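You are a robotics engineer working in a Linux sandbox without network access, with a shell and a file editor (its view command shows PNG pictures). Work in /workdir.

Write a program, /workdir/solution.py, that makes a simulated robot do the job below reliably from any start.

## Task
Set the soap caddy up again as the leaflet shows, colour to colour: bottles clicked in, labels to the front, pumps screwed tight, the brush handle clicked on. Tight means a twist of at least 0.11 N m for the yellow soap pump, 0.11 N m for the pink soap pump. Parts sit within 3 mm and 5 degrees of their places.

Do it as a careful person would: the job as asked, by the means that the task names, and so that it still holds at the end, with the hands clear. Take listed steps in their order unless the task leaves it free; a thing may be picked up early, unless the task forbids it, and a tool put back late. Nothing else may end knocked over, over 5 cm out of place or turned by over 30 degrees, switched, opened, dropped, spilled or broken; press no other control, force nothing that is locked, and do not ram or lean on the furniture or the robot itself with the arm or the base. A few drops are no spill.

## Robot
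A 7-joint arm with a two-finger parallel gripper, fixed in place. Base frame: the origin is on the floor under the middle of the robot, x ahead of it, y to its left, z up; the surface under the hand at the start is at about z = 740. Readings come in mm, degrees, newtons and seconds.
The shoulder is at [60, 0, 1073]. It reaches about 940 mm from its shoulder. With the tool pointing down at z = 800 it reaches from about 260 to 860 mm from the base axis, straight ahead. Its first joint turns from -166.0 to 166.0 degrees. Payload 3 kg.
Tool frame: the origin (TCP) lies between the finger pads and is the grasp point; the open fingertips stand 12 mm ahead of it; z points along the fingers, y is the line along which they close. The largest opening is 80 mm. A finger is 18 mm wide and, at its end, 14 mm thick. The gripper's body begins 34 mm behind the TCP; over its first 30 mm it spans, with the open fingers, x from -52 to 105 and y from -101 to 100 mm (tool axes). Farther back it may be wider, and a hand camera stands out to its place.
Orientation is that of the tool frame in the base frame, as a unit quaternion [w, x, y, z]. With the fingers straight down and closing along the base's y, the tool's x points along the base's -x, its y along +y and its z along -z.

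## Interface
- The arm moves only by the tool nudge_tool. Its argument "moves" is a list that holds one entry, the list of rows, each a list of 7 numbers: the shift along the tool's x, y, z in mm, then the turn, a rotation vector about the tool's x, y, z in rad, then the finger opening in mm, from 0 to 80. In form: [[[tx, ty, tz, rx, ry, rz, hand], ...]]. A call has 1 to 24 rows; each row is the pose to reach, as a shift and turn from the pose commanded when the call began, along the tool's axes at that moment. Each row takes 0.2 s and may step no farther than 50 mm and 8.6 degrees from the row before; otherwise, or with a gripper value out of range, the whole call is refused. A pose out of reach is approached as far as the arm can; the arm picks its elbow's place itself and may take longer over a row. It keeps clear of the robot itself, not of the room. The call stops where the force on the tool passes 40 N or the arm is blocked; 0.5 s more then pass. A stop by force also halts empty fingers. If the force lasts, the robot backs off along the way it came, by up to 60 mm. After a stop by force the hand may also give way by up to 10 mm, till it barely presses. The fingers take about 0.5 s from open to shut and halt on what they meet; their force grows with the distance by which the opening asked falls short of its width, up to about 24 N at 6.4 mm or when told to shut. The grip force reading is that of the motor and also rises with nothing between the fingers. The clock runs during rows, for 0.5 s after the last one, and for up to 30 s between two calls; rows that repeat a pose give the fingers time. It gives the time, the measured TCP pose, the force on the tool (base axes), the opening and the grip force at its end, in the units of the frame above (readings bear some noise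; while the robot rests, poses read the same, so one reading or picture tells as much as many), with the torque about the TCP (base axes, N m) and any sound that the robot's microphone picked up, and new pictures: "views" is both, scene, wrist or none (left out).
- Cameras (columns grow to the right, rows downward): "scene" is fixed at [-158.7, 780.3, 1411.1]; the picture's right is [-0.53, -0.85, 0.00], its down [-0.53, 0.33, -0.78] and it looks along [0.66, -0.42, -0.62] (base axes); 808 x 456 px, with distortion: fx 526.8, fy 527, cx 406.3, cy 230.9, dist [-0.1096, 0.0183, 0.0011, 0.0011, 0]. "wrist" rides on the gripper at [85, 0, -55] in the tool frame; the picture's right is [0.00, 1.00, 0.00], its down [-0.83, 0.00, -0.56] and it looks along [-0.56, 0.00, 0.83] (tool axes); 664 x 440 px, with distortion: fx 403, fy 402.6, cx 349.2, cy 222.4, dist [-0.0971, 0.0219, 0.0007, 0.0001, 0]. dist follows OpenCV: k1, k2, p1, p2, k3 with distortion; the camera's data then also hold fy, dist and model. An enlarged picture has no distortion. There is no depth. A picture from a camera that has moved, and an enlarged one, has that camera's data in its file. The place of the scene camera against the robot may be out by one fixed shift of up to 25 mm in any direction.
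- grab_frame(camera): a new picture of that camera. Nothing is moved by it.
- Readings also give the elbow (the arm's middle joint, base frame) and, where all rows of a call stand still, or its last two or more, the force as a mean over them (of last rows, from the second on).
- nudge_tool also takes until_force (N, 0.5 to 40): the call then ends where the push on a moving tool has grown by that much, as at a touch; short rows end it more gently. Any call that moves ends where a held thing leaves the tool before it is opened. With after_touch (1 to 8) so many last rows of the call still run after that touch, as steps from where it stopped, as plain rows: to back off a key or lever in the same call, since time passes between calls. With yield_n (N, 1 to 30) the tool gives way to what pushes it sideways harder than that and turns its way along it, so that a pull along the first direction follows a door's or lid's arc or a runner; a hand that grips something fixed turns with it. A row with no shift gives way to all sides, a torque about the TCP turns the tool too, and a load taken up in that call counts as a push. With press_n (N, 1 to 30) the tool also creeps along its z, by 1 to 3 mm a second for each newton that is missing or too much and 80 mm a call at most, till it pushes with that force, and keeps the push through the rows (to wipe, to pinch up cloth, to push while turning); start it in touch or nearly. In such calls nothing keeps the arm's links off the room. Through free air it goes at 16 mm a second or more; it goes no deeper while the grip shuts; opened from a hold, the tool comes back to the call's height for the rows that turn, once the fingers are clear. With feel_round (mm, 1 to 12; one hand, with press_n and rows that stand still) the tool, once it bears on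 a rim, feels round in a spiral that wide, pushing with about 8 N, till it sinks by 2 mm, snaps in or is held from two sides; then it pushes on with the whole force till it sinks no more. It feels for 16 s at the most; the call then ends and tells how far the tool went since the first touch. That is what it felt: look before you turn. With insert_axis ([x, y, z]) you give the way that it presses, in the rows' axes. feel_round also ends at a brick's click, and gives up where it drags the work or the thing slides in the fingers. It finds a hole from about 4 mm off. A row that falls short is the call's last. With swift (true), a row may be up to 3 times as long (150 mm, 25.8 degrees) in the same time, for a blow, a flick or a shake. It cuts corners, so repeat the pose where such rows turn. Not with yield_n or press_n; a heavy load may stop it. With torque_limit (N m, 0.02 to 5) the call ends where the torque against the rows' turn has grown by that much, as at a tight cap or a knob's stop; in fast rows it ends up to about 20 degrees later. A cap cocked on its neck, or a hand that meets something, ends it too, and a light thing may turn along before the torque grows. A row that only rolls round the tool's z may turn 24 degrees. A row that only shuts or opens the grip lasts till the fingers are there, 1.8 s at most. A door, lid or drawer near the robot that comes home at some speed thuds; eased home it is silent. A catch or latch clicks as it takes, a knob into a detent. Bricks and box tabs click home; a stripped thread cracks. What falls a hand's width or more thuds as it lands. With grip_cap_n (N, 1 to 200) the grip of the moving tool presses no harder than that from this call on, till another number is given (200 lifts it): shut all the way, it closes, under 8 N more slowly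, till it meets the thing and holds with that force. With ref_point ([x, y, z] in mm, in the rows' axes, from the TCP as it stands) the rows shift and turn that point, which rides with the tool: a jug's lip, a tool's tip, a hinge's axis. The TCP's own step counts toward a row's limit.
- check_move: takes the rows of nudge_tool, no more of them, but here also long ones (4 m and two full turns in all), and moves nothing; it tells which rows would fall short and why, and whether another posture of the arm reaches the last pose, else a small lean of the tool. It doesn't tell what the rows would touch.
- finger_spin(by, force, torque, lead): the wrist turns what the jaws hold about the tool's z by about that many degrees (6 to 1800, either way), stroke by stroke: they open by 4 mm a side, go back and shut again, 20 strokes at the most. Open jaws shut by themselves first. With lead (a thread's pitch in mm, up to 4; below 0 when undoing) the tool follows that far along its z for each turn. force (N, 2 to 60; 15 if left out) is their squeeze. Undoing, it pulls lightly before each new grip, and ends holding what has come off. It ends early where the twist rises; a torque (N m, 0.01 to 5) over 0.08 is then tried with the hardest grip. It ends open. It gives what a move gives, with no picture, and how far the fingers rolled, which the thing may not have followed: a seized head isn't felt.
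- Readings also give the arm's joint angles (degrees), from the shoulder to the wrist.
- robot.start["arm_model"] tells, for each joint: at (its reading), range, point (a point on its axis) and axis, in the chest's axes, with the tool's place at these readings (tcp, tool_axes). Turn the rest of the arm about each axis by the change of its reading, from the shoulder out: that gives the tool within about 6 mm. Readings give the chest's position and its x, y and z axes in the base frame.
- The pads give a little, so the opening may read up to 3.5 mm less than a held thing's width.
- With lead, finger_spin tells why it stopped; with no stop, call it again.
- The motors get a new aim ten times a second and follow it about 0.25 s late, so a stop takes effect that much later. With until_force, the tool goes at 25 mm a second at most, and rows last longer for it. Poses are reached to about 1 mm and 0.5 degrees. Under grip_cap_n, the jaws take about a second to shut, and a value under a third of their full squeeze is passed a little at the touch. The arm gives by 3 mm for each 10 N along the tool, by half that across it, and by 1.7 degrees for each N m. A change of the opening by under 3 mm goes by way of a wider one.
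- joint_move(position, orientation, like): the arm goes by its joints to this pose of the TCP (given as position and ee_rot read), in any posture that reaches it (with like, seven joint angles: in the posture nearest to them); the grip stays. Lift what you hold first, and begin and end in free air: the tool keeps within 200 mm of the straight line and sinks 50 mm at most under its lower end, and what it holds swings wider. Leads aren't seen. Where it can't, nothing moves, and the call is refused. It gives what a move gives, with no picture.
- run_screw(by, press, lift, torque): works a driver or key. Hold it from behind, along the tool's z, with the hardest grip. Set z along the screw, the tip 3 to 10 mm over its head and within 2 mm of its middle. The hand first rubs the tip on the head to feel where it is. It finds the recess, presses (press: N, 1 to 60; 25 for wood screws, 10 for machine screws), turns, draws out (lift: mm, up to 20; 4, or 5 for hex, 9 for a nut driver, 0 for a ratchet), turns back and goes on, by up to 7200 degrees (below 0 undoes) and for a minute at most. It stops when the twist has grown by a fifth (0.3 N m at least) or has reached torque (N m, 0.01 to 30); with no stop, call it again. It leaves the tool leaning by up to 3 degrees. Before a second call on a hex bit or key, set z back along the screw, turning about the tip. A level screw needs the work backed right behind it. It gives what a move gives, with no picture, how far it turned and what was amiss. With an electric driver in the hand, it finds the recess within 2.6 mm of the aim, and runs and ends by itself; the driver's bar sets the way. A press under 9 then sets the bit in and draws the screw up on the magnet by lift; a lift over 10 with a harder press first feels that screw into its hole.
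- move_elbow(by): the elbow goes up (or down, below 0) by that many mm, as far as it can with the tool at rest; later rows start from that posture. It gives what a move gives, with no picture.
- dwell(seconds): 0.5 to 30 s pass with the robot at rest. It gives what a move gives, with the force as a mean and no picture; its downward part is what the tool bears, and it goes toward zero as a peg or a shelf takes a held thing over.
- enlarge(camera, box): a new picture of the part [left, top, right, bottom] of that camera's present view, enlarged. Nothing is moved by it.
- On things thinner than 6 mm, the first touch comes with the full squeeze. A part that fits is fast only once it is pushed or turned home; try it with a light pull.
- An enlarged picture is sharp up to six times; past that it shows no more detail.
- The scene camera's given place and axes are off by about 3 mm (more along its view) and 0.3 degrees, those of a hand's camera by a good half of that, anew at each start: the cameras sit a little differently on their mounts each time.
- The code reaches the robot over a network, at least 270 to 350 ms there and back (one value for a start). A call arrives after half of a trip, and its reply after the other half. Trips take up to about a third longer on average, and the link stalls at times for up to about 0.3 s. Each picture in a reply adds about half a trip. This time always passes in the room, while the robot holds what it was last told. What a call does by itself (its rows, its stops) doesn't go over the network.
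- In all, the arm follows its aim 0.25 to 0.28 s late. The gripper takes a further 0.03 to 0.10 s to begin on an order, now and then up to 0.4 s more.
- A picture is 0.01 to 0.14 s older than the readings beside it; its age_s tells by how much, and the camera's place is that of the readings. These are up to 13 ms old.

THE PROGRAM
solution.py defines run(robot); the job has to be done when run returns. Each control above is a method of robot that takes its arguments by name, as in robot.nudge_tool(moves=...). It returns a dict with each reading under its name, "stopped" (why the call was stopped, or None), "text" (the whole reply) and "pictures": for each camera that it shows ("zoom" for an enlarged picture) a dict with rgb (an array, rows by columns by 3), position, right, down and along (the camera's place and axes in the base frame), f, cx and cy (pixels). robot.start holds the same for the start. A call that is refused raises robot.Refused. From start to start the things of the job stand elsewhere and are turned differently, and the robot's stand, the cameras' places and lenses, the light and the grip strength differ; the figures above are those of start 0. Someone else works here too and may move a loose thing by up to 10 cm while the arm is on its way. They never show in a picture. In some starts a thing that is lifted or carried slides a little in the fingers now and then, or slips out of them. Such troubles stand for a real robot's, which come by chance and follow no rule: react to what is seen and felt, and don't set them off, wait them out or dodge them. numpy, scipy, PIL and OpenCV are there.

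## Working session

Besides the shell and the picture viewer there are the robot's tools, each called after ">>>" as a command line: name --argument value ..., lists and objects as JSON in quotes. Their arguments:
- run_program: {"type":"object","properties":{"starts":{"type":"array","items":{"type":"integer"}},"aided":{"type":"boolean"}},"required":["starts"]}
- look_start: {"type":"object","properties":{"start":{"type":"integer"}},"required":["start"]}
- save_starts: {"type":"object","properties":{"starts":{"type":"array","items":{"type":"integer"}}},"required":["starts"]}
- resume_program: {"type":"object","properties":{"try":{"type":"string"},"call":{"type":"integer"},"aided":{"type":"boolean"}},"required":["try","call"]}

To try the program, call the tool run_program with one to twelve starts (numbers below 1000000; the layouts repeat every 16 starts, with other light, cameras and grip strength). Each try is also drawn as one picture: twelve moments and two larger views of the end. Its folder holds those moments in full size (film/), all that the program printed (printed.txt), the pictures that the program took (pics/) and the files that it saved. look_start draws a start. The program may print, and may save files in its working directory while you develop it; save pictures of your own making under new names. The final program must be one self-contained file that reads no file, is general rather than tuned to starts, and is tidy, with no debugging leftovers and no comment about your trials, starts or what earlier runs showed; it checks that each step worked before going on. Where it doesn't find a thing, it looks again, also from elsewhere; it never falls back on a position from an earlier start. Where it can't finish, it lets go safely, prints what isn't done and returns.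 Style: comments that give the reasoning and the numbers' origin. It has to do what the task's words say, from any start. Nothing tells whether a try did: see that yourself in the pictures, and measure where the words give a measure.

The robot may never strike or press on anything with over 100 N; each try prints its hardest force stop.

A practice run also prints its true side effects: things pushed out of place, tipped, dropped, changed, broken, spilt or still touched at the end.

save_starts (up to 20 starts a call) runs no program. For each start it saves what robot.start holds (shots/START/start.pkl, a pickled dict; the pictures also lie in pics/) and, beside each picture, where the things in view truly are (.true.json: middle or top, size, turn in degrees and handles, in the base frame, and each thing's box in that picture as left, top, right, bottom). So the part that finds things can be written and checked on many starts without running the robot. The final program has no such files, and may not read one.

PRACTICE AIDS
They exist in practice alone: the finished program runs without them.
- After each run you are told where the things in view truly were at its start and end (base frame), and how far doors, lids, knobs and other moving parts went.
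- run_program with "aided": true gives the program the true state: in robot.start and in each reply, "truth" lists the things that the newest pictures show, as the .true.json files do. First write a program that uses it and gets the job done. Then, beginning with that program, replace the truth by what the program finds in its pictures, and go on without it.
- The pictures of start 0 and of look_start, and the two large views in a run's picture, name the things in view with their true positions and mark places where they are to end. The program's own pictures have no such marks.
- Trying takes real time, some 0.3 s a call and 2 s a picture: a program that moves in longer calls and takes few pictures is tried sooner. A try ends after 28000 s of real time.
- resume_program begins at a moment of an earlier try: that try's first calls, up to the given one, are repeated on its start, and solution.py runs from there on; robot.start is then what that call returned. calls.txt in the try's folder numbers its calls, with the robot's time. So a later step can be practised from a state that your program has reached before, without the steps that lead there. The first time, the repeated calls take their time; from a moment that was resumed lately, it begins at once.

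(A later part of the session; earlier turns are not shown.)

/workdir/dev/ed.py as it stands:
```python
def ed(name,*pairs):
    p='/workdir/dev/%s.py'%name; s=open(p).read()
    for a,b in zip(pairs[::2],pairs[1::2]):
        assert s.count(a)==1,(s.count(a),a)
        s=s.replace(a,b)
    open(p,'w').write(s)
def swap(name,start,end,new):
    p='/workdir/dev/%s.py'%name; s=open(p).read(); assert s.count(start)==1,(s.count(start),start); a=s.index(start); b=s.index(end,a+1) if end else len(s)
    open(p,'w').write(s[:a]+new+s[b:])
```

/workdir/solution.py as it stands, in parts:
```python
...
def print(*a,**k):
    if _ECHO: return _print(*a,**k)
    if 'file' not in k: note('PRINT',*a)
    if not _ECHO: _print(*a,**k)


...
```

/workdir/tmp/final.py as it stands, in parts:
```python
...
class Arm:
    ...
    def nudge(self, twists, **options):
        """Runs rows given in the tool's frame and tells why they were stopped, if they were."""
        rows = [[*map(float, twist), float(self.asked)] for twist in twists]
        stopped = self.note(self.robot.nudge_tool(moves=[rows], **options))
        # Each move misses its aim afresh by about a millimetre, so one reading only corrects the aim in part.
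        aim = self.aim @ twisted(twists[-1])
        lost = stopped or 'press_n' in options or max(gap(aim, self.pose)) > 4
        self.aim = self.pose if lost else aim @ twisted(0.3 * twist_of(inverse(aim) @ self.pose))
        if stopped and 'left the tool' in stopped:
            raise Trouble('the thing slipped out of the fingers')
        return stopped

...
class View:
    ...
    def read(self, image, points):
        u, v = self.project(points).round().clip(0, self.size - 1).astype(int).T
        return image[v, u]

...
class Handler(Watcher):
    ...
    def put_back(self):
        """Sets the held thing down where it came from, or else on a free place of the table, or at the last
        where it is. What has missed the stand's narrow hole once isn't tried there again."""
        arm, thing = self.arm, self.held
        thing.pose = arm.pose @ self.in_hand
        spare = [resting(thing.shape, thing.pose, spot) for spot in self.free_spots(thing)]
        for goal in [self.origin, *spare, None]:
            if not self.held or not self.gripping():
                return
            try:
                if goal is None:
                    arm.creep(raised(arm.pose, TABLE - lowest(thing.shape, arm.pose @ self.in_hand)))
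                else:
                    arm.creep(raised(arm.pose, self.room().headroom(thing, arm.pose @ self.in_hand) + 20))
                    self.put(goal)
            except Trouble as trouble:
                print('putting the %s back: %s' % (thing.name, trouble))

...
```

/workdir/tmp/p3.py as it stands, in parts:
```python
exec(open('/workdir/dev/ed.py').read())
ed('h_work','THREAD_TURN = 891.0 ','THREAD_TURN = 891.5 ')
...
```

>>> run_program --starts '[252,268,258,259,260,261,262,263,264,265,266,267]' --aided true

```text
start 252: the program ran to its end; ended at 1001 s after 482 calls; force stops 0; side effects: none; picture: runs/055_start252/film.png
truly, at the start (base frame, mm): soap caddy middle [556.0, 387.0, 760.0], turned -87.0 degrees; sponge rack middle [289.0, 603.0, 763.0], turned 130.0 degrees; scouring sponge middle [459.0, 211.0, 768.0], turned -76.0 degrees; brush head middle [235.0, 478.0, 763.0], turned 141.0 degrees; dish soap bottle middle [390.0, 778.0, 796.0], turned -171.0 degrees; yellow soap pump middle [729.0, 265.0, 811.0], turned -42.0 degrees; hand soap bottle middle [409.0, 541.0, 796.0], turned -51.0 degrees; pink soap pump middle [770.0, 228.0, 811.0], turned -42.0 degrees; brush handle middle [818.0, 199.0, 806.0], turned -42.0 degrees; leaflet middle [687.0, 663.0, 873.0], turned -42.0 degrees
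truly, at the end (base frame, mm): soap caddy middle [556.0, 387.0, 760.0], turned -87.0 degrees; sponge rack middle [554.0, 418.0, 777.0], turned 93.0 degrees; scouring sponge middle [554.0, 416.0, 786.0], turned -87.0 degrees; brush head middle [560.0, 336.0, 777.0], turned 106.0 degrees; dish soap bottle middle [549.0, 500.0, 810.0], turned -88.0 degrees; yellow soap pump middle [539.0, 499.0, 841.0], turned -85.0 degrees; hand soap bottle middle [563.0, 274.0, 810.0], turned -88.0 degrees; pink soap pump middle [553.0, 273.0, 841.0], turned -86.0 degrees; brush handle middle [560.0, 336.0, 848.0], turned -25.0 degrees; drying stand middle [777.0, 236.0, 781.0], turned -42.0 degrees; leaflet middle [687.0, 663.0, 873.0], turned -42.0 degrees
The caddy is set up.
calls 482 cpu 55

start 268: the program ran to its end; ended at 1300 s after 629 calls; force stops 0; side effects: none; picture: runs/055_start268/film.png
truly, at the start (base frame, mm): soap caddy middle [556.0, 387.0, 760.0], turned -87.0 degrees; sponge rack middle [288.0, 603.0, 763.0], turned 130.0 degrees; scouring sponge middle [459.0, 211.0, 768.0], turned -76.0 degrees; brush head middle [235.0, 478.0, 763.0], turned 141.0 degrees; dish soap bottle middle [390.0, 778.0, 796.0], turned -171.0 degrees; yellow soap pump middle [729.0, 265.0, 811.0], turned -42.0 degrees; hand soap bottle middle [409.0, 541.0, 796.0], turned -51.0 degrees; pink soap pump middle [770.0, 228.0, 811.0], turned -42.0 degrees; brush handle middle [818.0, 199.0, 806.0], turned -42.0 degrees
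truly, at the end (base frame, mm): soap caddy middle [556.0, 387.0, 760.0], turned -86.0 degrees; sponge rack middle [554.0, 418.0, 777.0], turned 93.0 degrees; scouring sponge middle [554.0, 417.0, 786.0], turned -86.0 degrees; brush head middle [560.0, 337.0, 777.0], turned 104.0 degrees; dish soap bottle middle [549.0, 500.0, 810.0], turned -87.0 degrees; yellow soap pump middle [539.0, 500.0, 841.0], turned -87.0 degrees; hand soap bottle middle [563.0, 274.0, 810.0], turned -87.0 degrees; pink soap pump middle [553.0, 273.0, 841.0], turned -84.0 degrees; brush handle middle [560.0, 337.0, 848.0], turned -14.0 degrees; leaflet middle [687.0, 663.0, 873.0], turned -42.0 degrees
pink pump facing the front: the spout is 4 degrees off
The caddy is set up.
calls 629 cpu 61

start 258: the program ran to its end; ended at 904 s after 445 calls; force stops 0; side effects: none; picture: runs/055_start258/film.png
truly, at the start (base frame, mm): soap caddy middle [494.0, 249.0, 760.0], turned 32.0 degrees; sponge rack middle [299.0, 452.0, 763.0], turned 139.0 degrees; scouring sponge middle [656.0, 50.0, 768.0], turned 59.0 degrees; brush head middle [487.0, 425.0, 763.0], turned 10.0 degrees; dish soap bottle middle [276.0, 627.0, 796.0], turned -70.0 degrees; yellow soap pump middle [713.0, 225.0, 811.0], turned -69.0 degrees; hand soap bottle middle [383.0, 370.0, 796.0], turned -11.0 degrees; pink soap pump middle [733.0, 173.0, 811.0], turned -69.0 degrees; brush handle middle [762.0, 125.0, 806.0], turned -69.0 degrees
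truly, at the end (base frame, mm): soap caddy middle [494.0, 249.0, 760.0], turned 32.0 degrees; sponge rack middle [468.0, 232.0, 777.0], turned -148.0 degrees; scouring sponge middle [468.0, 230.0, 786.0], turned 32.0 degrees; brush head middle [537.0, 276.0, 777.0], turned -7.0 degrees; dish soap bottle middle [398.0, 189.0, 810.0], turned 32.0 degrees; yellow soap pump middle [404.0, 180.0, 841.0], turned 31.0 degrees; hand soap bottle middle [590.0, 309.0, 810.0], turned 30.0 degrees; pink soap pump middle [595.0, 300.0, 841.0], turned 29.0 degrees; brush handle middle [537.0, 276.0, 848.0], turned -44.0 degrees; drying stand middle [742.0, 177.0, 781.0], turned -69.0 degrees
The caddy is set up.
calls 445 cpu 49

start 259: the program ran to its end; ended at 1794 s after 853 calls; force stops 0; side effects: none; picture: runs/055_start259/film.png
truly, at the start (base frame, mm): soap caddy middle [414.0, 318.0, 760.0], turned 30.0 degrees; sponge rack middle [292.0, 698.0, 763.0], turned 146.0 degrees; scouring sponge middle [541.0, 111.0, 768.0], turned 138.0 degrees; brush head middle [293.0, 418.0, 763.0], turned -149.0 degrees; dish soap bottle middle [212.0, 619.0, 796.0], turned -135.0 degrees; yellow soap pump middle [661.0, 239.0, 811.0], turned -51.0 degrees; hand soap bottle middle [249.0, 494.0, 796.0], turned -10.0 degrees; pink soap pump middle [695.0, 196.0, 811.0], turned -51.0 degrees; brush handle middle [738.0, 160.0, 806.0], turned -51.0 degrees; drying stand middle [703.0, 203.0, 781.0], turned -51.0 degrees
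truly, at the end (base frame, mm): soap caddy middle [413.0, 318.0, 760.0], turned 30.0 degrees; sponge rack middle [387.0, 302.0, 777.0], turned -149.0 degrees; scouring sponge middle [387.0, 303.0, 786.0], turned 31.0 degrees; brush head middle [455.0, 342.0, 777.0], turned 168.0 degrees; dish soap bottle middle [316.0, 260.0, 810.0], turned 29.0 degrees; yellow soap pump middle [321.0, 252.0, 841.0], turned 31.0 degrees; hand soap bottle middle [511.0, 375.0, 810.0], turned 29.0 degrees; pink soap pump middle [516.0, 366.0, 841.0], turned 31.0 degrees; brush handle middle [455.0, 342.0, 848.0], turned -28.0 degrees
yellow pump on its bottle: the yellow pump has shifted
yellow pump facing the front: the spout is 4 degrees off
pink pump on its bottle: the pink pump is not in the fingers
pink pump facing the front: the spout is 4 degrees off
The caddy is set up.
calls 853 cpu 73

start 260: the program ran to its end; ended at 927 s after 484 calls; force stops 0; side effects: none; picture: runs/055_start260/film.png
truly, at the start (base frame, mm): soap caddy middle [452.0, 476.0, 760.0], turned -97.0 degrees; sponge rack middle [192.0, 563.0, 763.0], turned 74.0 degrees; scouring sponge middle [608.0, 196.0, 768.0], turned 24.0 degrees; brush head middle [157.0, 685.0, 763.0], turned -61.0 degrees; dish soap bottle middle [302.0, 837.0, 796.0], turned 83.0 degrees; yellow soap pump middle [620.0, 340.0, 811.0], turned -13.0 degrees; hand soap bottle middle [389.0, 736.0, 796.0], turned -150.0 degrees; pink soap pump middle [673.0, 328.0, 811.0], turned -13.0 degrees; brush handle middle [729.0, 326.0, 806.0], turned -13.0 degrees
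truly, at the end (base frame, mm): soap caddy middle [452.0, 475.0, 760.0], turned -96.0 degrees; sponge rack middle [456.0, 506.0, 777.0], turned 84.0 degrees; scouring sponge middle [456.0, 505.0, 786.0], turned -96.0 degrees; brush head middle [447.0, 425.0, 777.0], turned -93.0 degrees; dish soap bottle middle [464.0, 588.0, 810.0], turned -98.0 degrees; yellow soap pump middle [454.0, 589.0, 841.0], turned -97.0 degrees; hand soap bottle middle [439.0, 363.0, 810.0], turned -97.0 degrees; pink soap pump middle [429.0, 364.0, 841.0], turned -96.0 degrees; brush handle middle [447.0, 425.0, 848.0], turned 7.0 degrees
The caddy is set up.
calls 484 cpu 53

start 261: the program ran to its end; ended at 922 s after 471 calls; force stops 0; side effects: none; picture: runs/055_start261/film.png
truly, at the start (base frame, mm): soap caddy middle [379.0, 319.0, 760.0], turned -152.0 degrees; sponge rack middle [133.0, 377.0, 763.0], turned -42.0 degrees; scouring sponge middle [567.0, -29.0, 768.0], turned 3.0 degrees; brush head middle [259.0, 424.0, 763.0], turned -50.0 degrees; dish soap bottle middle [168.0, 455.0, 796.0], turned -84.0 degrees; yellow soap pump middle [539.0, 186.0, 811.0], turned -31.0 degrees; hand soap bottle middle [341.0, 538.0, 796.0], turned -96.0 degrees; pink soap pump middle [586.0, 158.0, 811.0], turned -31.0 degrees; brush handle middle [639.0, 138.0, 806.0], turned -31.0 degrees
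truly, at the end (base frame, mm): soap caddy middle [378.0, 318.0, 760.0], turned -152.0 degrees; sponge rack middle [405.0, 331.0, 777.0], turned 27.0 degrees; scouring sponge middle [405.0, 332.0, 786.0], turned -152.0 degrees; brush head middle [333.0, 295.0, 777.0], turned -59.0 degrees; dish soap bottle middle [478.0, 370.0, 810.0], turned -154.0 degrees; yellow soap pump middle [474.0, 379.0, 841.0], turned -153.0 degrees; hand soap bottle middle [278.0, 266.0, 810.0], turned -153.0 degrees; pink soap pump middle [273.0, 275.0, 841.0], turned -153.0 degrees; brush handle middle [333.0, 295.0, 848.0], turned -4.0 degrees; leaflet middle [652.0, 538.0, 873.0], turned -46.0 degrees; drying stand middle [592.0, 166.0, 781.0], turned -31.0 degrees
The caddy is set up.
calls 471 cpu 47

start 262: the program ran to its end; ended at 1051 s after 554 calls; force stops 0; side effects: none; picture: runs/055_start262/film.png
truly, at the start (base frame, mm): soap caddy middle [560.0, 293.0, 760.0], turned 60.0 degrees; sponge rack middle [449.0, 567.0, 763.0], turned 118.0 degrees; scouring sponge middle [631.0, 57.0, 768.0], turned 130.0 degrees; brush head middle [404.0, 352.0, 763.0], turned 95.0 degrees; dish soap bottle middle [226.0, 604.0, 796.0], turned -55.0 degrees; yellow soap pump middle [683.0, 103.0, 811.0], turned -34.0 degrees; hand soap bottle middle [327.0, 536.0, 796.0], turned -10.0 degrees; pink soap pump middle [728.0, 72.0, 811.0], turned -34.0 degrees; brush handle middle [779.0, 50.0, 806.0], turned -34.0 degrees
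truly, at the end (base frame, mm): soap caddy middle [560.0, 292.0, 760.0], turned 60.0 degrees; sponge rack middle [544.0, 264.0, 777.0], turned 60.0 degrees; scouring sponge middle [545.0, 264.0, 786.0], turned 60.0 degrees; brush head middle [585.0, 334.0, 777.0], turned 87.0 degrees; dish soap bottle middle [503.0, 194.0, 810.0], turned 59.0 degrees; yellow soap pump middle [512.0, 188.0, 841.0], turned 59.0 degrees; hand soap bottle middle [616.0, 390.0, 810.0], turned 58.0 degrees; pink soap pump middle [624.0, 384.0, 841.0], turned 57.0 degrees; brush handle middle [585.0, 334.0, 848.0], turned 0.0 degrees
yellow bottle clicked in place: the thing slipped out of the fingers
yellow bottle clicked in place: the yellow bottle is not where it was
yellow bottle clicked in place: the thing slipped out of the fingers
The caddy is set up.
calls 554 cpu 61

start 263: the program ran to its end; ended at 1463 s after 718 calls; force stops 0; side effects: none; picture: runs/055_start263/film.png
truly, at the start (base frame, mm): soap caddy middle [531.0, 301.0, 760.0], turned -26.0 degrees; sponge rack middle [501.0, 105.0, 763.0], turned -28.0 degrees; scouring sponge middle [846.0, 161.0, 768.0], turned -171.0 degrees; brush head middle [364.0, 602.0, 763.0], turned 0.0 degrees; dish soap bottle middle [286.0, 427.0, 796.0], turned -6.0 degrees; yellow soap pump middle [573.0, 134.0, 772.0], turned 84.0 degrees; hand soap bottle middle [401.0, 480.0, 796.0], turned 79.0 degrees; pink soap pump middle [733.0, 19.0, 811.0], turned -26.0 degrees; brush handle middle [787.0, 5.0, 806.0], turned -26.0 degrees; leaflet middle [711.0, 525.0, 873.0], turned -43.0 degrees
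truly, at the end (base frame, mm): soap caddy middle [531.0, 301.0, 760.0], turned -26.0 degrees; sponge rack middle [502.0, 315.0, 777.0], turned -26.0 degrees; scouring sponge middle [502.0, 316.0, 786.0], turned -26.0 degrees; brush head middle [576.0, 280.0, 777.0], turned -16.0 degrees; dish soap bottle middle [429.0, 351.0, 810.0], turned -27.0 degrees; yellow soap pump middle [425.0, 342.0, 841.0], turned -27.0 degrees; hand soap bottle middle [632.0, 251.0, 810.0], turned -25.0 degrees; pink soap pump middle [627.0, 242.0, 841.0], turned -26.0 degrees; brush handle middle [576.0, 280.0, 848.0], turned 6.0 degrees; leaflet middle [711.0, 525.0, 873.0], turned -43.0 degrees
pink bottle clicked in place: the thing slipped out of the fingers
yellow pump facing the front: the spout is 4 degrees off
pink pump on its bottle: moved: brush handle
The caddy is set up.
calls 718 cpu 82

start 264: the program ran to its end; ended at 882 s after 459 calls; force stops 0; side effects: none; picture: runs/055_start264/film.png
truly, at the start (base frame, mm): soap caddy middle [536.0, 285.0, 760.0], turned -42.0 degrees; sponge rack middle [431.0, 622.0, 763.0], turned -3.0 degrees; scouring sponge middle [325.0, 257.0, 768.0], turned -95.0 degrees; brush head middle [590.0, 389.0, 763.0], turned 98.0 degrees; dish soap bottle middle [215.0, 566.0, 796.0], turned 164.0 degrees; yellow soap pump middle [762.0, 212.0, 811.0], turned -71.0 degrees; hand soap bottle middle [272.0, 412.0, 796.0], turned -113.0 degrees; pink soap pump middle [780.0, 160.0, 811.0], turned -71.0 degrees; brush handle middle [808.0, 112.0, 806.0], turned -71.0 degrees
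truly, at the end (base frame, mm): soap caddy middle [536.0, 285.0, 760.0], turned -42.0 degrees; sponge rack middle [514.0, 306.0, 777.0], turned -42.0 degrees; scouring sponge middle [512.0, 306.0, 786.0], turned -42.0 degrees; brush head middle [572.0, 252.0, 777.0], turned 69.0 degrees; dish soap bottle middle [453.0, 361.0, 810.0], turned -44.0 degrees; yellow soap pump middle [446.0, 353.0, 841.0], turned -41.0 degrees; hand soap bottle middle [620.0, 209.0, 810.0], turned -42.0 degrees; pink soap pump middle [613.0, 201.0, 841.0], turned -41.0 degrees; brush handle middle [572.0, 252.0, 848.0], turned -57.0 degrees; drying stand middle [790.0, 164.0, 781.0], turned -71.0 degrees; leaflet middle [805.0, 451.0, 873.0], turned -49.0 degrees
The caddy is set up.
calls 459 cpu 49

start 265: the program ran to its end; ended at 1701 s after 805 calls; force stops 0; side effects: none; picture: runs/055_start265/film.png
truly, at the start (base frame, mm): soap caddy middle [607.0, 467.0, 760.0], turned -35.0 degrees; sponge rack middle [367.0, 482.0, 763.0], turned 149.0 degrees; scouring sponge middle [541.0, 241.0, 768.0], turned 29.0 degrees; brush head middle [322.0, 582.0, 763.0], turned 85.0 degrees; dish soap bottle middle [368.0, 718.0, 796.0], turned 61.0 degrees; yellow soap pump middle [788.0, 266.0, 811.0], turned -26.0 degrees; hand soap bottle middle [403.0, 629.0, 796.0], turned -111.0 degrees; pink soap pump middle [837.0, 242.0, 811.0], turned -26.0 degrees; brush handle middle [891.0, 227.0, 806.0], turned -26.0 degrees
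truly, at the end (base frame, mm): soap caddy middle [606.0, 467.0, 760.0], turned -35.0 degrees; sponge rack middle [582.0, 485.0, 777.0], turned 145.0 degrees; scouring sponge middle [582.0, 484.0, 786.0], turned -35.0 degrees; brush head middle [647.0, 439.0, 777.0], turned -2.0 degrees; dish soap bottle middle [514.0, 532.0, 810.0], turned -37.0 degrees; yellow soap pump middle [508.0, 523.0, 841.0], turned -36.0 degrees; hand soap bottle middle [699.0, 402.0, 810.0], turned -36.0 degrees; pink soap pump middle [693.0, 394.0, 841.0], turned -36.0 degrees; brush handle middle [647.0, 439.0, 848.0], turned -8.0 degrees; leaflet middle [728.0, 705.0, 873.0], turned -58.0 degrees
rack in place: the rack is not where it was
yellow pump facing the front: the spout is 4 degrees off
yellow pump facing the front: the spout is 4 degrees off
The caddy is set up.
calls 805 cpu 71

start 266: the program ran to its end; ended at 919 s after 444 calls; force stops 0; side effects: none; picture: runs/055_start266/film.png
truly, at the start (base frame, mm): soap caddy middle [539.0, 383.0, 760.0], turned -160.0 degrees; sponge rack middle [237.0, 569.0, 763.0], turned -121.0 degrees; scouring sponge middle [475.0, 140.0, 768.0], turned -40.0 degrees; brush head middle [279.0, 351.0, 763.0], turned -29.0 degrees; dish soap bottle middle [264.0, 755.0, 796.0], turned -64.0 degrees; yellow soap pump middle [618.0, 202.0, 811.0], turned -71.0 degrees; hand soap bottle middle [378.0, 500.0, 796.0], turned -179.0 degrees; pink soap pump middle [635.0, 150.0, 811.0], turned -71.0 degrees; brush handle middle [662.0, 101.0, 806.0], turned -71.0 degrees; drying stand middle [645.0, 153.0, 781.0], turned -71.0 degrees
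truly, at the end (base frame, mm): soap caddy middle [539.0, 383.0, 760.0], turned -160.0 degrees; sponge rack middle [569.0, 394.0, 777.0], turned -159.0 degrees; scouring sponge middle [568.0, 393.0, 786.0], turned -159.0 degrees; brush head middle [492.0, 365.0, 777.0], turned -49.0 degrees; dish soap bottle middle [645.0, 423.0, 810.0], turned -159.0 degrees; yellow soap pump middle [641.0, 432.0, 841.0], turned -159.0 degrees; hand soap bottle middle [433.0, 344.0, 810.0], turned -158.0 degrees; pink soap pump middle [430.0, 353.0, 841.0], turned -160.0 degrees; brush handle middle [492.0, 365.0, 848.0], turned -39.0 degrees; drying stand middle [645.0, 153.0, 781.0], turned -71.0 degrees
The caddy is set up.
calls 444 cpu 50

start 267: the program ran to its end; ended at 1015 s after 494 calls; force stops 0; side effects: none; picture: runs/055_start267/film.png
truly, at the start (base frame, mm): soap caddy middle [606.0, 410.0, 760.0], turned -37.0 degrees; sponge rack middle [209.0, 587.0, 763.0], turned 171.0 degrees; scouring sponge middle [599.0, 253.0, 768.0], turned -52.0 degrees; brush head middle [396.0, 442.0, 763.0], turned 102.0 degrees; dish soap bottle middle [407.0, 780.0, 796.0], turned 77.0 degrees; yellow soap pump middle [728.0, 149.0, 811.0], turned -57.0 degrees; hand soap bottle middle [507.0, 622.0, 796.0], turned 96.0 degrees; pink soap pump middle [758.0, 102.0, 811.0], turned -57.0 degrees; brush handle middle [796.0, 62.0, 806.0], turned -57.0 degrees; drying stand middle [766.0, 108.0, 781.0], turned -57.0 degrees
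truly, at the end (base frame, mm): soap caddy middle [606.0, 410.0, 760.0], turned -37.0 degrees; sponge rack middle [582.0, 430.0, 777.0], turned 143.0 degrees; scouring sponge middle [582.0, 430.0, 786.0], turned -37.0 degrees; brush head middle [646.0, 380.0, 777.0], turned 90.0 degrees; dish soap bottle middle [516.0, 478.0, 810.0], turned -38.0 degrees; yellow soap pump middle [510.0, 470.0, 841.0], turned -38.0 degrees; hand soap bottle middle [697.0, 342.0, 810.0], turned -39.0 degrees; pink soap pump middle [691.0, 334.0, 841.0], turned -37.0 degrees; brush handle middle [646.0, 380.0, 848.0], turned -34.0 degrees; drying stand middle [766.0, 108.0, 781.0], turned -57.0 degrees; leaflet middle [816.0, 575.0, 873.0], turned -36.0 degrees
rack in place: the rack is not where it was
The caddy is set up.
calls 494 cpu 58
```

```bash
cd /workdir; cat > tmp/p4.py <<'EOF'
exec(open('/workdir/dev/ed.py').read())
ed('c_arm',"        if stopped and 'left the tool' in stopped:\n","        if stopped and 'left the tool' in stopped and self.asked == 0:\n")
ed('h_work',"""            except Trouble as trouble:
                print('putting the %s back""","""            except Exception as trouble:       # whatever went wrong, the next place is tried
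                print('putting the %s back""")
EOF
python3 tmp/p4.py; bash dev/final.sh; cp tmp/final.py solution.py; cp tmp/final.py tmp/final_056.py; sed -n 1,45p solution.py; grep -n -i -E "open\(|pickle|truth|note\(|debug|trial|earlier run|start [0-9]|TODO|print\(" solution.py; sed -n 1,23p dev/b_things.py
```

```text
once: ['numpy']
attrs never read set()
2281 lines
"""Sets the soap caddy up as its leaflet shows.

The leaflet's order: rack, sponge with its purple side to the front, brush head, the bottles clicked in on their
colours with the labels to the front, the pumps screwed tight with their spouts to the front, the brush handle.

Every thing has a model of its shape and colours. Colours find it in the pictures, and its edges then give its pose
to about half a millimetre. Grasps and ways are planned against the same models. Each step is checked by sight,
sound or touch, and the robot always does the first step that isn't done, which also makes good what has slipped,
fallen or been moved.
"""
import collections
import functools
import heapq
import itertools
import re

import cv2
import numpy as np
from scipy.spatial import ConvexHull
from scipy.spatial.transform import Rotation

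# ---------------------------------------------------------------------------
# Poses: 4 x 4 matrices, in mm and degrees
# ---------------------------------------------------------------------------

X, Y, Z = np.eye(3)
TABLE = 740.0


def shift(x=0.0, y=0.0, z=0.0):
    T = np.eye(4)
    T[:3, 3] = x, y, z
    return T


def turn(axis, degrees):
    return twisted(np.r_[0, 0, 0, unit(axis) * np.radians(degrees)])


def unit(v):
    v = np.asarray(v, float)
    return v / np.maximum(np.linalg.norm(v, axis=-1, keepdims=True), 1e-9)


def inverse(T):
476:        self.note(robot.start)
479:    def note(self, reply):
493:        stopped = self.note(self.robot.nudge_tool(moves=[rows], **options))
554:            self.note(self.robot.move_elbow(by=300))
565:            self.note(self.robot.joint_move(position=goal[:3, 3].tolist(), orientation=orientation.tolist(),
1945:                print('putting the %s back: %s' % (thing.name, trouble))
2269:                print('%s: %s' % (step.name, trouble))
2280:    print('Not done: ' + ', '.join(missing) if missing else 'The caddy is set up.')


# ---------------------------------------------------------------------------
# The things, as measured in pictures. Each has its origin in the middle of its
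# foot and z up; its front (colour strips, label, spout, purple side) is at -y.
# ---------------------------------------------------------------------------

GREY, WOOD, BRISTLE, YELLOW, PINK, PURPLE, DARK, BLUE, UNKNOWN = range(9)
FLOOR = 14.0                                   # the caddy's floor, on which all parts stand
SOCKET = {YELLOW: -113.0, PINK: 113.0}         # places along the caddy
TRAY, CUP = -31.0, 50.0
RACK_PLATE = 4.0
SHELF = 82.0                                   # the drying stand's top, on which the collars rest
STAND_HOLES = (-55.0, 0.0, 55.0)
LEVELS = TABLE + np.array([0, FLOOR, FLOOR + RACK_PLATE])
COLLAR_LOOSE, COLLAR_TIGHT = 106.0, 98.0       # a pump's collar over its bottle's foot
STUD_SEAT = 36.0                               # the handle's foot over the brush head's


def painted(colour, *pieces):
    return [(piece, colour) for piece in pieces]
```

```bash
cd /workdir; cmp solution.py tmp/final_056.py && echo same; wc -l solution.py; python -c "import ast;ast.parse(open('solution.py').read())"; ls
```

```text
same
2280 solution.py
dev
dev_bak_032
dev_bak_036
dev_bak_038
dev_bak_046
dev_bak_048
dev_bak_054
mont.py
pics
runs
shots
solution.py
start0
tmp
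```

>>> run_program --starts '[2024,2025,2026,2027,2028,2029,2030,2031,2032,2033,2034,2035]'

```text
start 2024: the program ran to its end; ended at 954 s after 461 calls; force stops 0; side effects: none; picture: runs/056_start2024/film.png
truly, at the start (base frame, mm): soap caddy middle [536.0, 285.0, 760.0], turned -42.0 degrees; sponge rack middle [431.0, 622.0, 763.0], turned -3.0 degrees; scouring sponge middle [325.0, 257.0, 768.0], turned -95.0 degrees; brush head middle [590.0, 389.0, 763.0], turned 98.0 degrees; dish soap bottle middle [215.0, 566.0, 796.0], turned 164.0 degrees; yellow soap pump middle [762.0, 212.0, 811.0], turned -71.0 degrees; hand soap bottle middle [272.0, 412.0, 796.0], turned -113.0 degrees; pink soap pump middle [780.0, 160.0, 811.0], turned -71.0 degrees; brush handle middle [808.0, 112.0, 806.0], turned -71.0 degrees
truly, at the end (base frame, mm): soap caddy middle [536.0, 285.0, 760.0], turned -42.0 degrees; sponge rack middle [513.0, 305.0, 777.0], turned -43.0 degrees; scouring sponge middle [513.0, 306.0, 786.0], turned -42.0 degrees; brush head middle [574.0, 251.0, 777.0], turned 67.0 degrees; dish soap bottle middle [453.0, 361.0, 810.0], turned -44.0 degrees; yellow soap pump middle [446.0, 353.0, 841.0], turned -43.0 degrees; hand soap bottle middle [620.0, 209.0, 810.0], turned -44.0 degrees; pink soap pump middle [613.0, 201.0, 841.0], turned -43.0 degrees; brush handle middle [574.0, 251.0, 848.0], turned -56.0 degrees; drying stand middle [792.0, 164.0, 781.0], turned -71.0 degrees; leaflet middle [805.0, 451.0, 873.0], turned -49.0 degrees
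The caddy is set up.

start 2025: the program ran to its end; ended at 964 s after 464 calls; force stops 0; side effects: none; picture: runs/056_start2025/film.png
truly, at the start (base frame, mm): soap caddy middle [607.0, 467.0, 760.0], turned -35.0 degrees; sponge rack middle [367.0, 482.0, 763.0], turned 149.0 degrees; scouring sponge middle [541.0, 241.0, 768.0], turned 29.0 degrees; brush head middle [322.0, 582.0, 763.0], turned 85.0 degrees; dish soap bottle middle [368.0, 718.0, 796.0], turned 61.0 degrees; yellow soap pump middle [788.0, 266.0, 811.0], turned -26.0 degrees; hand soap bottle middle [403.0, 629.0, 796.0], turned -111.0 degrees; pink soap pump middle [837.0, 242.0, 811.0], turned -26.0 degrees; brush handle middle [891.0, 227.0, 806.0], turned -26.0 degrees
truly, at the end (base frame, mm): soap caddy middle [607.0, 467.0, 760.0], turned -35.0 degrees; sponge rack middle [581.0, 485.0, 777.0], turned 145.0 degrees; scouring sponge middle [582.0, 485.0, 786.0], turned -35.0 degrees; brush head middle [648.0, 440.0, 777.0], turned 5.0 degrees; dish soap bottle middle [514.0, 532.0, 810.0], turned -36.0 degrees; yellow soap pump middle [508.0, 524.0, 841.0], turned -36.0 degrees; hand soap bottle middle [699.0, 402.0, 810.0], turned -36.0 degrees; pink soap pump middle [693.0, 394.0, 841.0], turned -37.0 degrees; brush handle middle [648.0, 440.0, 848.0], turned -3.0 degrees
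brush head in place: the brush head is not where it was
The caddy is set up.

start 2026: the program ran to its end; ended at 927 s after 451 calls; force stops 0; side effects: none; picture: runs/056_start2026/film.png
truly, at the start (base frame, mm): soap caddy middle [539.0, 383.0, 760.0], turned -160.0 degrees; sponge rack middle [237.0, 569.0, 763.0], turned -121.0 degrees; scouring sponge middle [475.0, 140.0, 768.0], turned -40.0 degrees; brush head middle [279.0, 351.0, 763.0], turned -29.0 degrees; dish soap bottle middle [264.0, 755.0, 796.0], turned -64.0 degrees; yellow soap pump middle [618.0, 202.0, 811.0], turned -71.0 degrees; hand soap bottle middle [378.0, 500.0, 796.0], turned -179.0 degrees; pink soap pump middle [635.0, 150.0, 811.0], turned -71.0 degrees; brush handle middle [662.0, 101.0, 806.0], turned -71.0 degrees; drying stand middle [645.0, 153.0, 781.0], turned -71.0 degrees; leaflet middle [671.0, 656.0, 873.0], turned -44.0 degrees
truly, at the end (base frame, mm): soap caddy middle [539.0, 383.0, 760.0], turned -160.0 degrees; sponge rack middle [568.0, 395.0, 777.0], turned -159.0 degrees; scouring sponge middle [567.0, 394.0, 786.0], turned -160.0 degrees; brush head middle [493.0, 366.0, 777.0], turned -45.0 degrees; dish soap bottle middle [645.0, 422.0, 810.0], turned -160.0 degrees; yellow soap pump middle [641.0, 432.0, 841.0], turned -159.0 degrees; hand soap bottle middle [433.0, 343.0, 810.0], turned -158.0 degrees; pink soap pump middle [430.0, 353.0, 841.0], turned -160.0 degrees; brush handle middle [493.0, 366.0, 848.0], turned -39.0 degrees; drying stand middle [645.0, 153.0, 781.0], turned -71.0 degrees
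The caddy is set up.

start 2027: the program ran to its end; ended at 1014 s after 506 calls; force stops 0; side effects: none; picture: runs/056_start2027/film.png
truly, at the start (base frame, mm): soap caddy middle [606.0, 410.0, 760.0], turned -37.0 degrees; sponge rack middle [209.0, 587.0, 763.0], turned 171.0 degrees; scouring sponge middle [599.0, 253.0, 768.0], turned -52.0 degrees; brush head middle [396.0, 442.0, 763.0], turned 102.0 degrees; dish soap bottle middle [407.0, 780.0, 796.0], turned 77.0 degrees; yellow soap pump middle [728.0, 149.0, 811.0], turned -57.0 degrees; hand soap bottle middle [507.0, 622.0, 796.0], turned 96.0 degrees; pink soap pump middle [758.0, 102.0, 811.0], turned -57.0 degrees; brush handle middle [796.0, 62.0, 806.0], turned -57.0 degrees
truly, at the end (base frame, mm): soap caddy middle [606.0, 410.0, 760.0], turned -37.0 degrees; sponge rack middle [581.0, 429.0, 777.0], turned 144.0 degrees; scouring sponge middle [581.0, 429.0, 786.0], turned -36.0 degrees; brush head middle [645.0, 381.0, 777.0], turned 86.0 degrees; dish soap bottle middle [516.0, 478.0, 810.0], turned -38.0 degrees; yellow soap pump middle [509.0, 470.0, 841.0], turned -40.0 degrees; hand soap bottle middle [697.0, 342.0, 810.0], turned -38.0 degrees; pink soap pump middle [690.0, 335.0, 841.0], turned -40.0 degrees; brush handle middle [645.0, 381.0, 848.0], turned -24.0 degrees; leaflet middle [816.0, 575.0, 873.0], turned -36.0 degrees
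yellow bottle clicked in place: the yellow bottle has slid too far in the fingers
The caddy is set up.

start 2028: the program ran to its end; ended at 906 s after 452 calls; force stops 0; side effects: none; picture: runs/056_start2028/film.png
truly, at the start (base frame, mm): soap caddy middle [556.0, 387.0, 760.0], turned -87.0 degrees; sponge rack middle [288.0, 603.0, 763.0], turned 130.0 degrees; scouring sponge middle [459.0, 211.0, 768.0], turned -76.0 degrees; brush head middle [235.0, 478.0, 763.0], turned 141.0 degrees; dish soap bottle middle [390.0, 778.0, 796.0], turned -171.0 degrees; yellow soap pump middle [729.0, 265.0, 811.0], turned -42.0 degrees; hand soap bottle middle [409.0, 541.0, 796.0], turned -51.0 degrees; pink soap pump middle [770.0, 228.0, 811.0], turned -42.0 degrees; brush handle middle [818.0, 199.0, 806.0], turned -42.0 degrees; drying stand middle [777.0, 236.0, 781.0], turned -42.0 degrees
truly, at the end (base frame, mm): soap caddy middle [556.0, 387.0, 760.0], turned -86.0 degrees; sponge rack middle [555.0, 418.0, 777.0], turned 93.0 degrees; scouring sponge middle [556.0, 418.0, 786.0], turned -87.0 degrees; brush head middle [560.0, 336.0, 777.0], turned 109.0 degrees; dish soap bottle middle [549.0, 500.0, 810.0], turned -88.0 degrees; yellow soap pump middle [539.0, 500.0, 841.0], turned -89.0 degrees; hand soap bottle middle [563.0, 275.0, 810.0], turned -88.0 degrees; pink soap pump middle [553.0, 274.0, 841.0], turned -87.0 degrees; brush handle middle [560.0, 336.0, 848.0], turned -26.0 degrees; drying stand middle [777.0, 236.0, 781.0], turned -42.0 degrees
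The caddy is set up.

start 2029: the program ran to its end; ended at 914 s after 444 calls; force stops 0; side effects: none; picture: runs/056_start2029/film.png
truly, at the start (base frame, mm): soap caddy middle [447.0, 355.0, 760.0], turned -139.0 degrees; sponge rack middle [59.0, 546.0, 763.0], turned 66.0 degrees; scouring sponge middle [429.0, 133.0, 768.0], turned -72.0 degrees; brush head middle [119.0, 439.0, 763.0], turned 91.0 degrees; dish soap bottle middle [390.0, 627.0, 796.0], turned -65.0 degrees; yellow soap pump middle [635.0, 320.0, 811.0], turned -72.0 degrees; hand soap bottle middle [438.0, 520.0, 796.0], turned 114.0 degrees; pink soap pump middle [653.0, 267.0, 811.0], turned -72.0 degrees; brush handle middle [680.0, 218.0, 806.0], turned -72.0 degrees
truly, at the end (base frame, mm): soap caddy middle [447.0, 355.0, 760.0], turned -139.0 degrees; sponge rack middle [471.0, 376.0, 777.0], turned 41.0 degrees; scouring sponge middle [471.0, 376.0, 786.0], turned -139.0 degrees; brush head middle [410.0, 323.0, 777.0], turned 51.0 degrees; dish soap bottle middle [532.0, 430.0, 810.0], turned -140.0 degrees; yellow soap pump middle [526.0, 437.0, 841.0], turned -139.0 degrees; hand soap bottle middle [362.0, 281.0, 810.0], turned -139.0 degrees; pink soap pump middle [355.0, 289.0, 841.0], turned -139.0 degrees; brush handle middle [410.0, 323.0, 848.0], turned -46.0 degrees; drying stand middle [662.0, 271.0, 781.0], turned -72.0 degrees; leaflet middle [761.0, 516.0, 873.0], turned -45.0 degrees
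The caddy is set up.

start 2030: the program ran to its end; ended at 1002 s after 523 calls; force stops 0; side effects: none; picture: runs/056_start2030/film.png
truly, at the start (base frame, mm): soap caddy middle [563.0, 352.0, 760.0], turned -34.0 degrees; sponge rack middle [309.0, 403.0, 763.0], turned -153.0 degrees; scouring sponge middle [597.0, 21.0, 768.0], turned -51.0 degrees; brush head middle [449.0, 233.0, 763.0], turned 83.0 degrees; dish soap bottle middle [277.0, 533.0, 796.0], turned -128.0 degrees; yellow soap pump middle [778.0, 254.0, 811.0], turned -72.0 degrees; hand soap bottle middle [422.0, 587.0, 796.0], turned 119.0 degrees; pink soap pump middle [795.0, 201.0, 811.0], turned -72.0 degrees; brush handle middle [821.0, 152.0, 806.0], turned -72.0 degrees
truly, at the end (base frame, mm): soap caddy middle [563.0, 352.0, 760.0], turned -34.0 degrees; sponge rack middle [537.0, 370.0, 777.0], turned 146.0 degrees; scouring sponge middle [538.0, 370.0, 786.0], turned -34.0 degrees; brush head middle [604.0, 324.0, 777.0], turned 91.0 degrees; dish soap bottle middle [470.0, 415.0, 810.0], turned -35.0 degrees; yellow soap pump middle [464.0, 406.0, 841.0], turned -35.0 degrees; hand soap bottle middle [657.0, 288.0, 810.0], turned -35.0 degrees; pink soap pump middle [651.0, 280.0, 841.0], turned -33.0 degrees; brush handle middle [604.0, 324.0, 848.0], turned -45.0 degrees; leaflet middle [666.0, 584.0, 873.0], turned -42.0 degrees
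rack in place: the rack has slid too far in the fingers
The caddy is set up.

start 2031: the program ran to its end; ended at 974 s after 462 calls; force stops 0; side effects: none; picture: runs/056_start2031/film.png
truly, at the start (base frame, mm): soap caddy middle [492.0, 341.0, 760.0], turned -39.0 degrees; sponge rack middle [214.0, 457.0, 763.0], turned -44.0 degrees; scouring sponge middle [608.0, 72.0, 768.0], turned -120.0 degrees; brush head middle [359.0, 263.0, 763.0], turned -164.0 degrees; dish soap bottle middle [313.0, 618.0, 796.0], turned -166.0 degrees; yellow soap pump middle [773.0, 288.0, 811.0], turned -39.0 degrees; hand soap bottle middle [327.0, 507.0, 796.0], turned -30.0 degrees; pink soap pump middle [815.0, 253.0, 811.0], turned -39.0 degrees; brush handle middle [864.0, 226.0, 806.0], turned -39.0 degrees
truly, at the end (base frame, mm): soap caddy middle [492.0, 340.0, 760.0], turned -39.0 degrees; sponge rack middle [468.0, 360.0, 777.0], turned -38.0 degrees; scouring sponge middle [469.0, 359.0, 786.0], turned -39.0 degrees; brush head middle [531.0, 309.0, 777.0], turned -174.0 degrees; dish soap bottle middle [404.0, 411.0, 810.0], turned -38.0 degrees; yellow soap pump middle [398.0, 403.0, 841.0], turned -36.0 degrees; hand soap bottle middle [580.0, 270.0, 810.0], turned -40.0 degrees; pink soap pump middle [574.0, 262.0, 841.0], turned -39.0 degrees; brush handle middle [531.0, 309.0, 848.0], turned -40.0 degrees; leaflet middle [613.0, 558.0, 873.0], turned -40.0 degrees
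The caddy is set up.

start 2032: the program ran to its end; ended at 1630 s after 782 calls; force stops 0; side effects: none; picture: runs/056_start2032/film.png
truly, at the start (base frame, mm): soap caddy middle [565.0, 379.0, 760.0], turned -144.0 degrees; sponge rack middle [469.0, 534.0, 763.0], turned 162.0 degrees; scouring sponge middle [546.0, 200.0, 768.0], turned -149.0 degrees; brush head middle [332.0, 747.0, 763.0], turned -2.0 degrees; dish soap bottle middle [336.0, 571.0, 796.0], turned 39.0 degrees; yellow soap pump middle [734.0, 341.0, 811.0], turned -70.0 degrees; hand soap bottle middle [405.0, 610.0, 796.0], turned 44.0 degrees; pink soap pump middle [752.0, 289.0, 811.0], turned -70.0 degrees; brush handle middle [781.0, 241.0, 806.0], turned -70.0 degrees
truly, at the end (base frame, mm): soap caddy middle [566.0, 380.0, 760.0], turned -144.0 degrees; sponge rack middle [592.0, 398.0, 777.0], turned -144.0 degrees; scouring sponge middle [591.0, 398.0, 786.0], turned -144.0 degrees; brush head middle [526.0, 351.0, 777.0], turned -33.0 degrees; dish soap bottle middle [658.0, 446.0, 810.0], turned -146.0 degrees; yellow soap pump middle [652.0, 454.0, 841.0], turned -147.0 degrees; hand soap bottle middle [474.0, 314.0, 810.0], turned -143.0 degrees; pink soap pump middle [468.0, 322.0, 841.0], turned -143.0 degrees; brush handle middle [526.0, 351.0, 848.0], turned -54.0 degrees
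pink pump facing the front: the spout is -3 degrees off
pink pump facing the front: the spout is 4 degrees off
The caddy is set up.

start 2033: the program ran to its end; ended at 1034 s after 512 calls; force stops 0; side effects: none; picture: runs/056_start2033/film.png
truly, at the start (base frame, mm): soap caddy middle [495.0, 372.0, 760.0], turned -41.0 degrees; sponge rack middle [301.0, 379.0, 763.0], turned -15.0 degrees; scouring sponge middle [596.0, 45.0, 768.0], turned 133.0 degrees; brush head middle [542.0, 479.0, 763.0], turned 162.0 degrees; dish soap bottle middle [182.0, 681.0, 796.0], turned 8.0 degrees; yellow soap pump middle [719.0, 277.0, 811.0], turned 57.0 degrees; hand soap bottle middle [321.0, 516.0, 796.0], turned 12.0 degrees; pink soap pump middle [778.0, 221.0, 811.0], turned -38.0 degrees; brush handle middle [828.0, 195.0, 806.0], turned -38.0 degrees; drying stand middle [785.0, 229.0, 781.0], turned -38.0 degrees
truly, at the end (base frame, mm): soap caddy middle [494.0, 372.0, 760.0], turned -42.0 degrees; sponge rack middle [470.0, 392.0, 777.0], turned -42.0 degrees; scouring sponge middle [472.0, 391.0, 786.0], turned -41.0 degrees; brush head middle [533.0, 338.0, 777.0], turned 125.0 degrees; dish soap bottle middle [410.0, 447.0, 810.0], turned -44.0 degrees; yellow soap pump middle [404.0, 439.0, 841.0], turned -40.0 degrees; hand soap bottle middle [579.0, 296.0, 810.0], turned -42.0 degrees; pink soap pump middle [572.0, 289.0, 841.0], turned -41.0 degrees; brush handle middle [533.0, 338.0, 848.0], turned -42.0 degrees; drying stand middle [784.0, 229.0, 781.0], turned -38.0 degrees; leaflet middle [670.0, 569.0, 873.0], turned -48.0 degrees
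pink bottle clicked in place: the thing slipped out of the fingers
The caddy is set up.

start 2034: the program ran to its end; ended at 1689 s after 811 calls; force stops 0; side effects: none; picture: runs/056_start2034/film.png
truly, at the start (base frame, mm): soap caddy middle [494.0, 249.0, 760.0], turned 32.0 degrees; sponge rack middle [299.0, 453.0, 763.0], turned 139.0 degrees; scouring sponge middle [656.0, 50.0, 768.0], turned 59.0 degrees; brush head middle [487.0, 425.0, 763.0], turned 10.0 degrees; dish soap bottle middle [276.0, 627.0, 796.0], turned -70.0 degrees; yellow soap pump middle [713.0, 225.0, 811.0], turned -69.0 degrees; hand soap bottle middle [383.0, 371.0, 796.0], turned -11.0 degrees; pink soap pump middle [733.0, 173.0, 811.0], turned -69.0 degrees; brush handle middle [762.0, 126.0, 806.0], turned -69.0 degrees
truly, at the end (base frame, mm): soap caddy middle [495.0, 250.0, 760.0], turned 32.0 degrees; sponge rack middle [468.0, 233.0, 777.0], turned -148.0 degrees; scouring sponge middle [468.0, 233.0, 786.0], turned 32.0 degrees; brush head middle [537.0, 277.0, 777.0], turned -5.0 degrees; dish soap bottle middle [399.0, 190.0, 810.0], turned 30.0 degrees; yellow soap pump middle [405.0, 182.0, 841.0], turned 33.0 degrees; hand soap bottle middle [591.0, 310.0, 810.0], turned 31.0 degrees; pink soap pump middle [596.0, 301.0, 841.0], turned 31.0 degrees; brush handle middle [537.0, 277.0, 848.0], turned -46.0 degrees; drying stand middle [742.0, 177.0, 781.0], turned -69.0 degrees
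yellow pump facing the front: the spout is -3 degrees off
yellow pump facing the front: the spout is 4 degrees off
The caddy is set up.

start 2035: the program ran to its end; ended at 898 s after 452 calls; force stops 0; side effects: none; picture: runs/056_start2035/film.png
truly, at the start (base frame, mm): soap caddy middle [414.0, 318.0, 760.0], turned 30.0 degrees; sponge rack middle [292.0, 698.0, 763.0], turned 146.0 degrees; scouring sponge middle [541.0, 111.0, 768.0], turned 138.0 degrees; brush head middle [292.0, 418.0, 763.0], turned -149.0 degrees; dish soap bottle middle [212.0, 619.0, 796.0], turned -135.0 degrees; yellow soap pump middle [661.0, 239.0, 811.0], turned -51.0 degrees; hand soap bottle middle [248.0, 494.0, 796.0], turned -10.0 degrees; pink soap pump middle [695.0, 196.0, 811.0], turned -51.0 degrees; brush handle middle [737.0, 160.0, 806.0], turned -51.0 degrees
truly, at the end (base frame, mm): soap caddy middle [412.0, 317.0, 760.0], turned 31.0 degrees; sponge rack middle [386.0, 302.0, 777.0], turned -150.0 degrees; scouring sponge middle [385.0, 301.0, 786.0], turned 30.0 degrees; brush head middle [455.0, 341.0, 777.0], turned -177.0 degrees; dish soap bottle middle [315.0, 260.0, 810.0], turned 30.0 degrees; yellow soap pump middle [320.0, 251.0, 841.0], turned 30.0 degrees; hand soap bottle middle [510.0, 374.0, 810.0], turned 32.0 degrees; pink soap pump middle [515.0, 366.0, 841.0], turned 29.0 degrees; brush handle middle [455.0, 341.0, 848.0], turned -25.0 degrees
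The caddy is set up.
```

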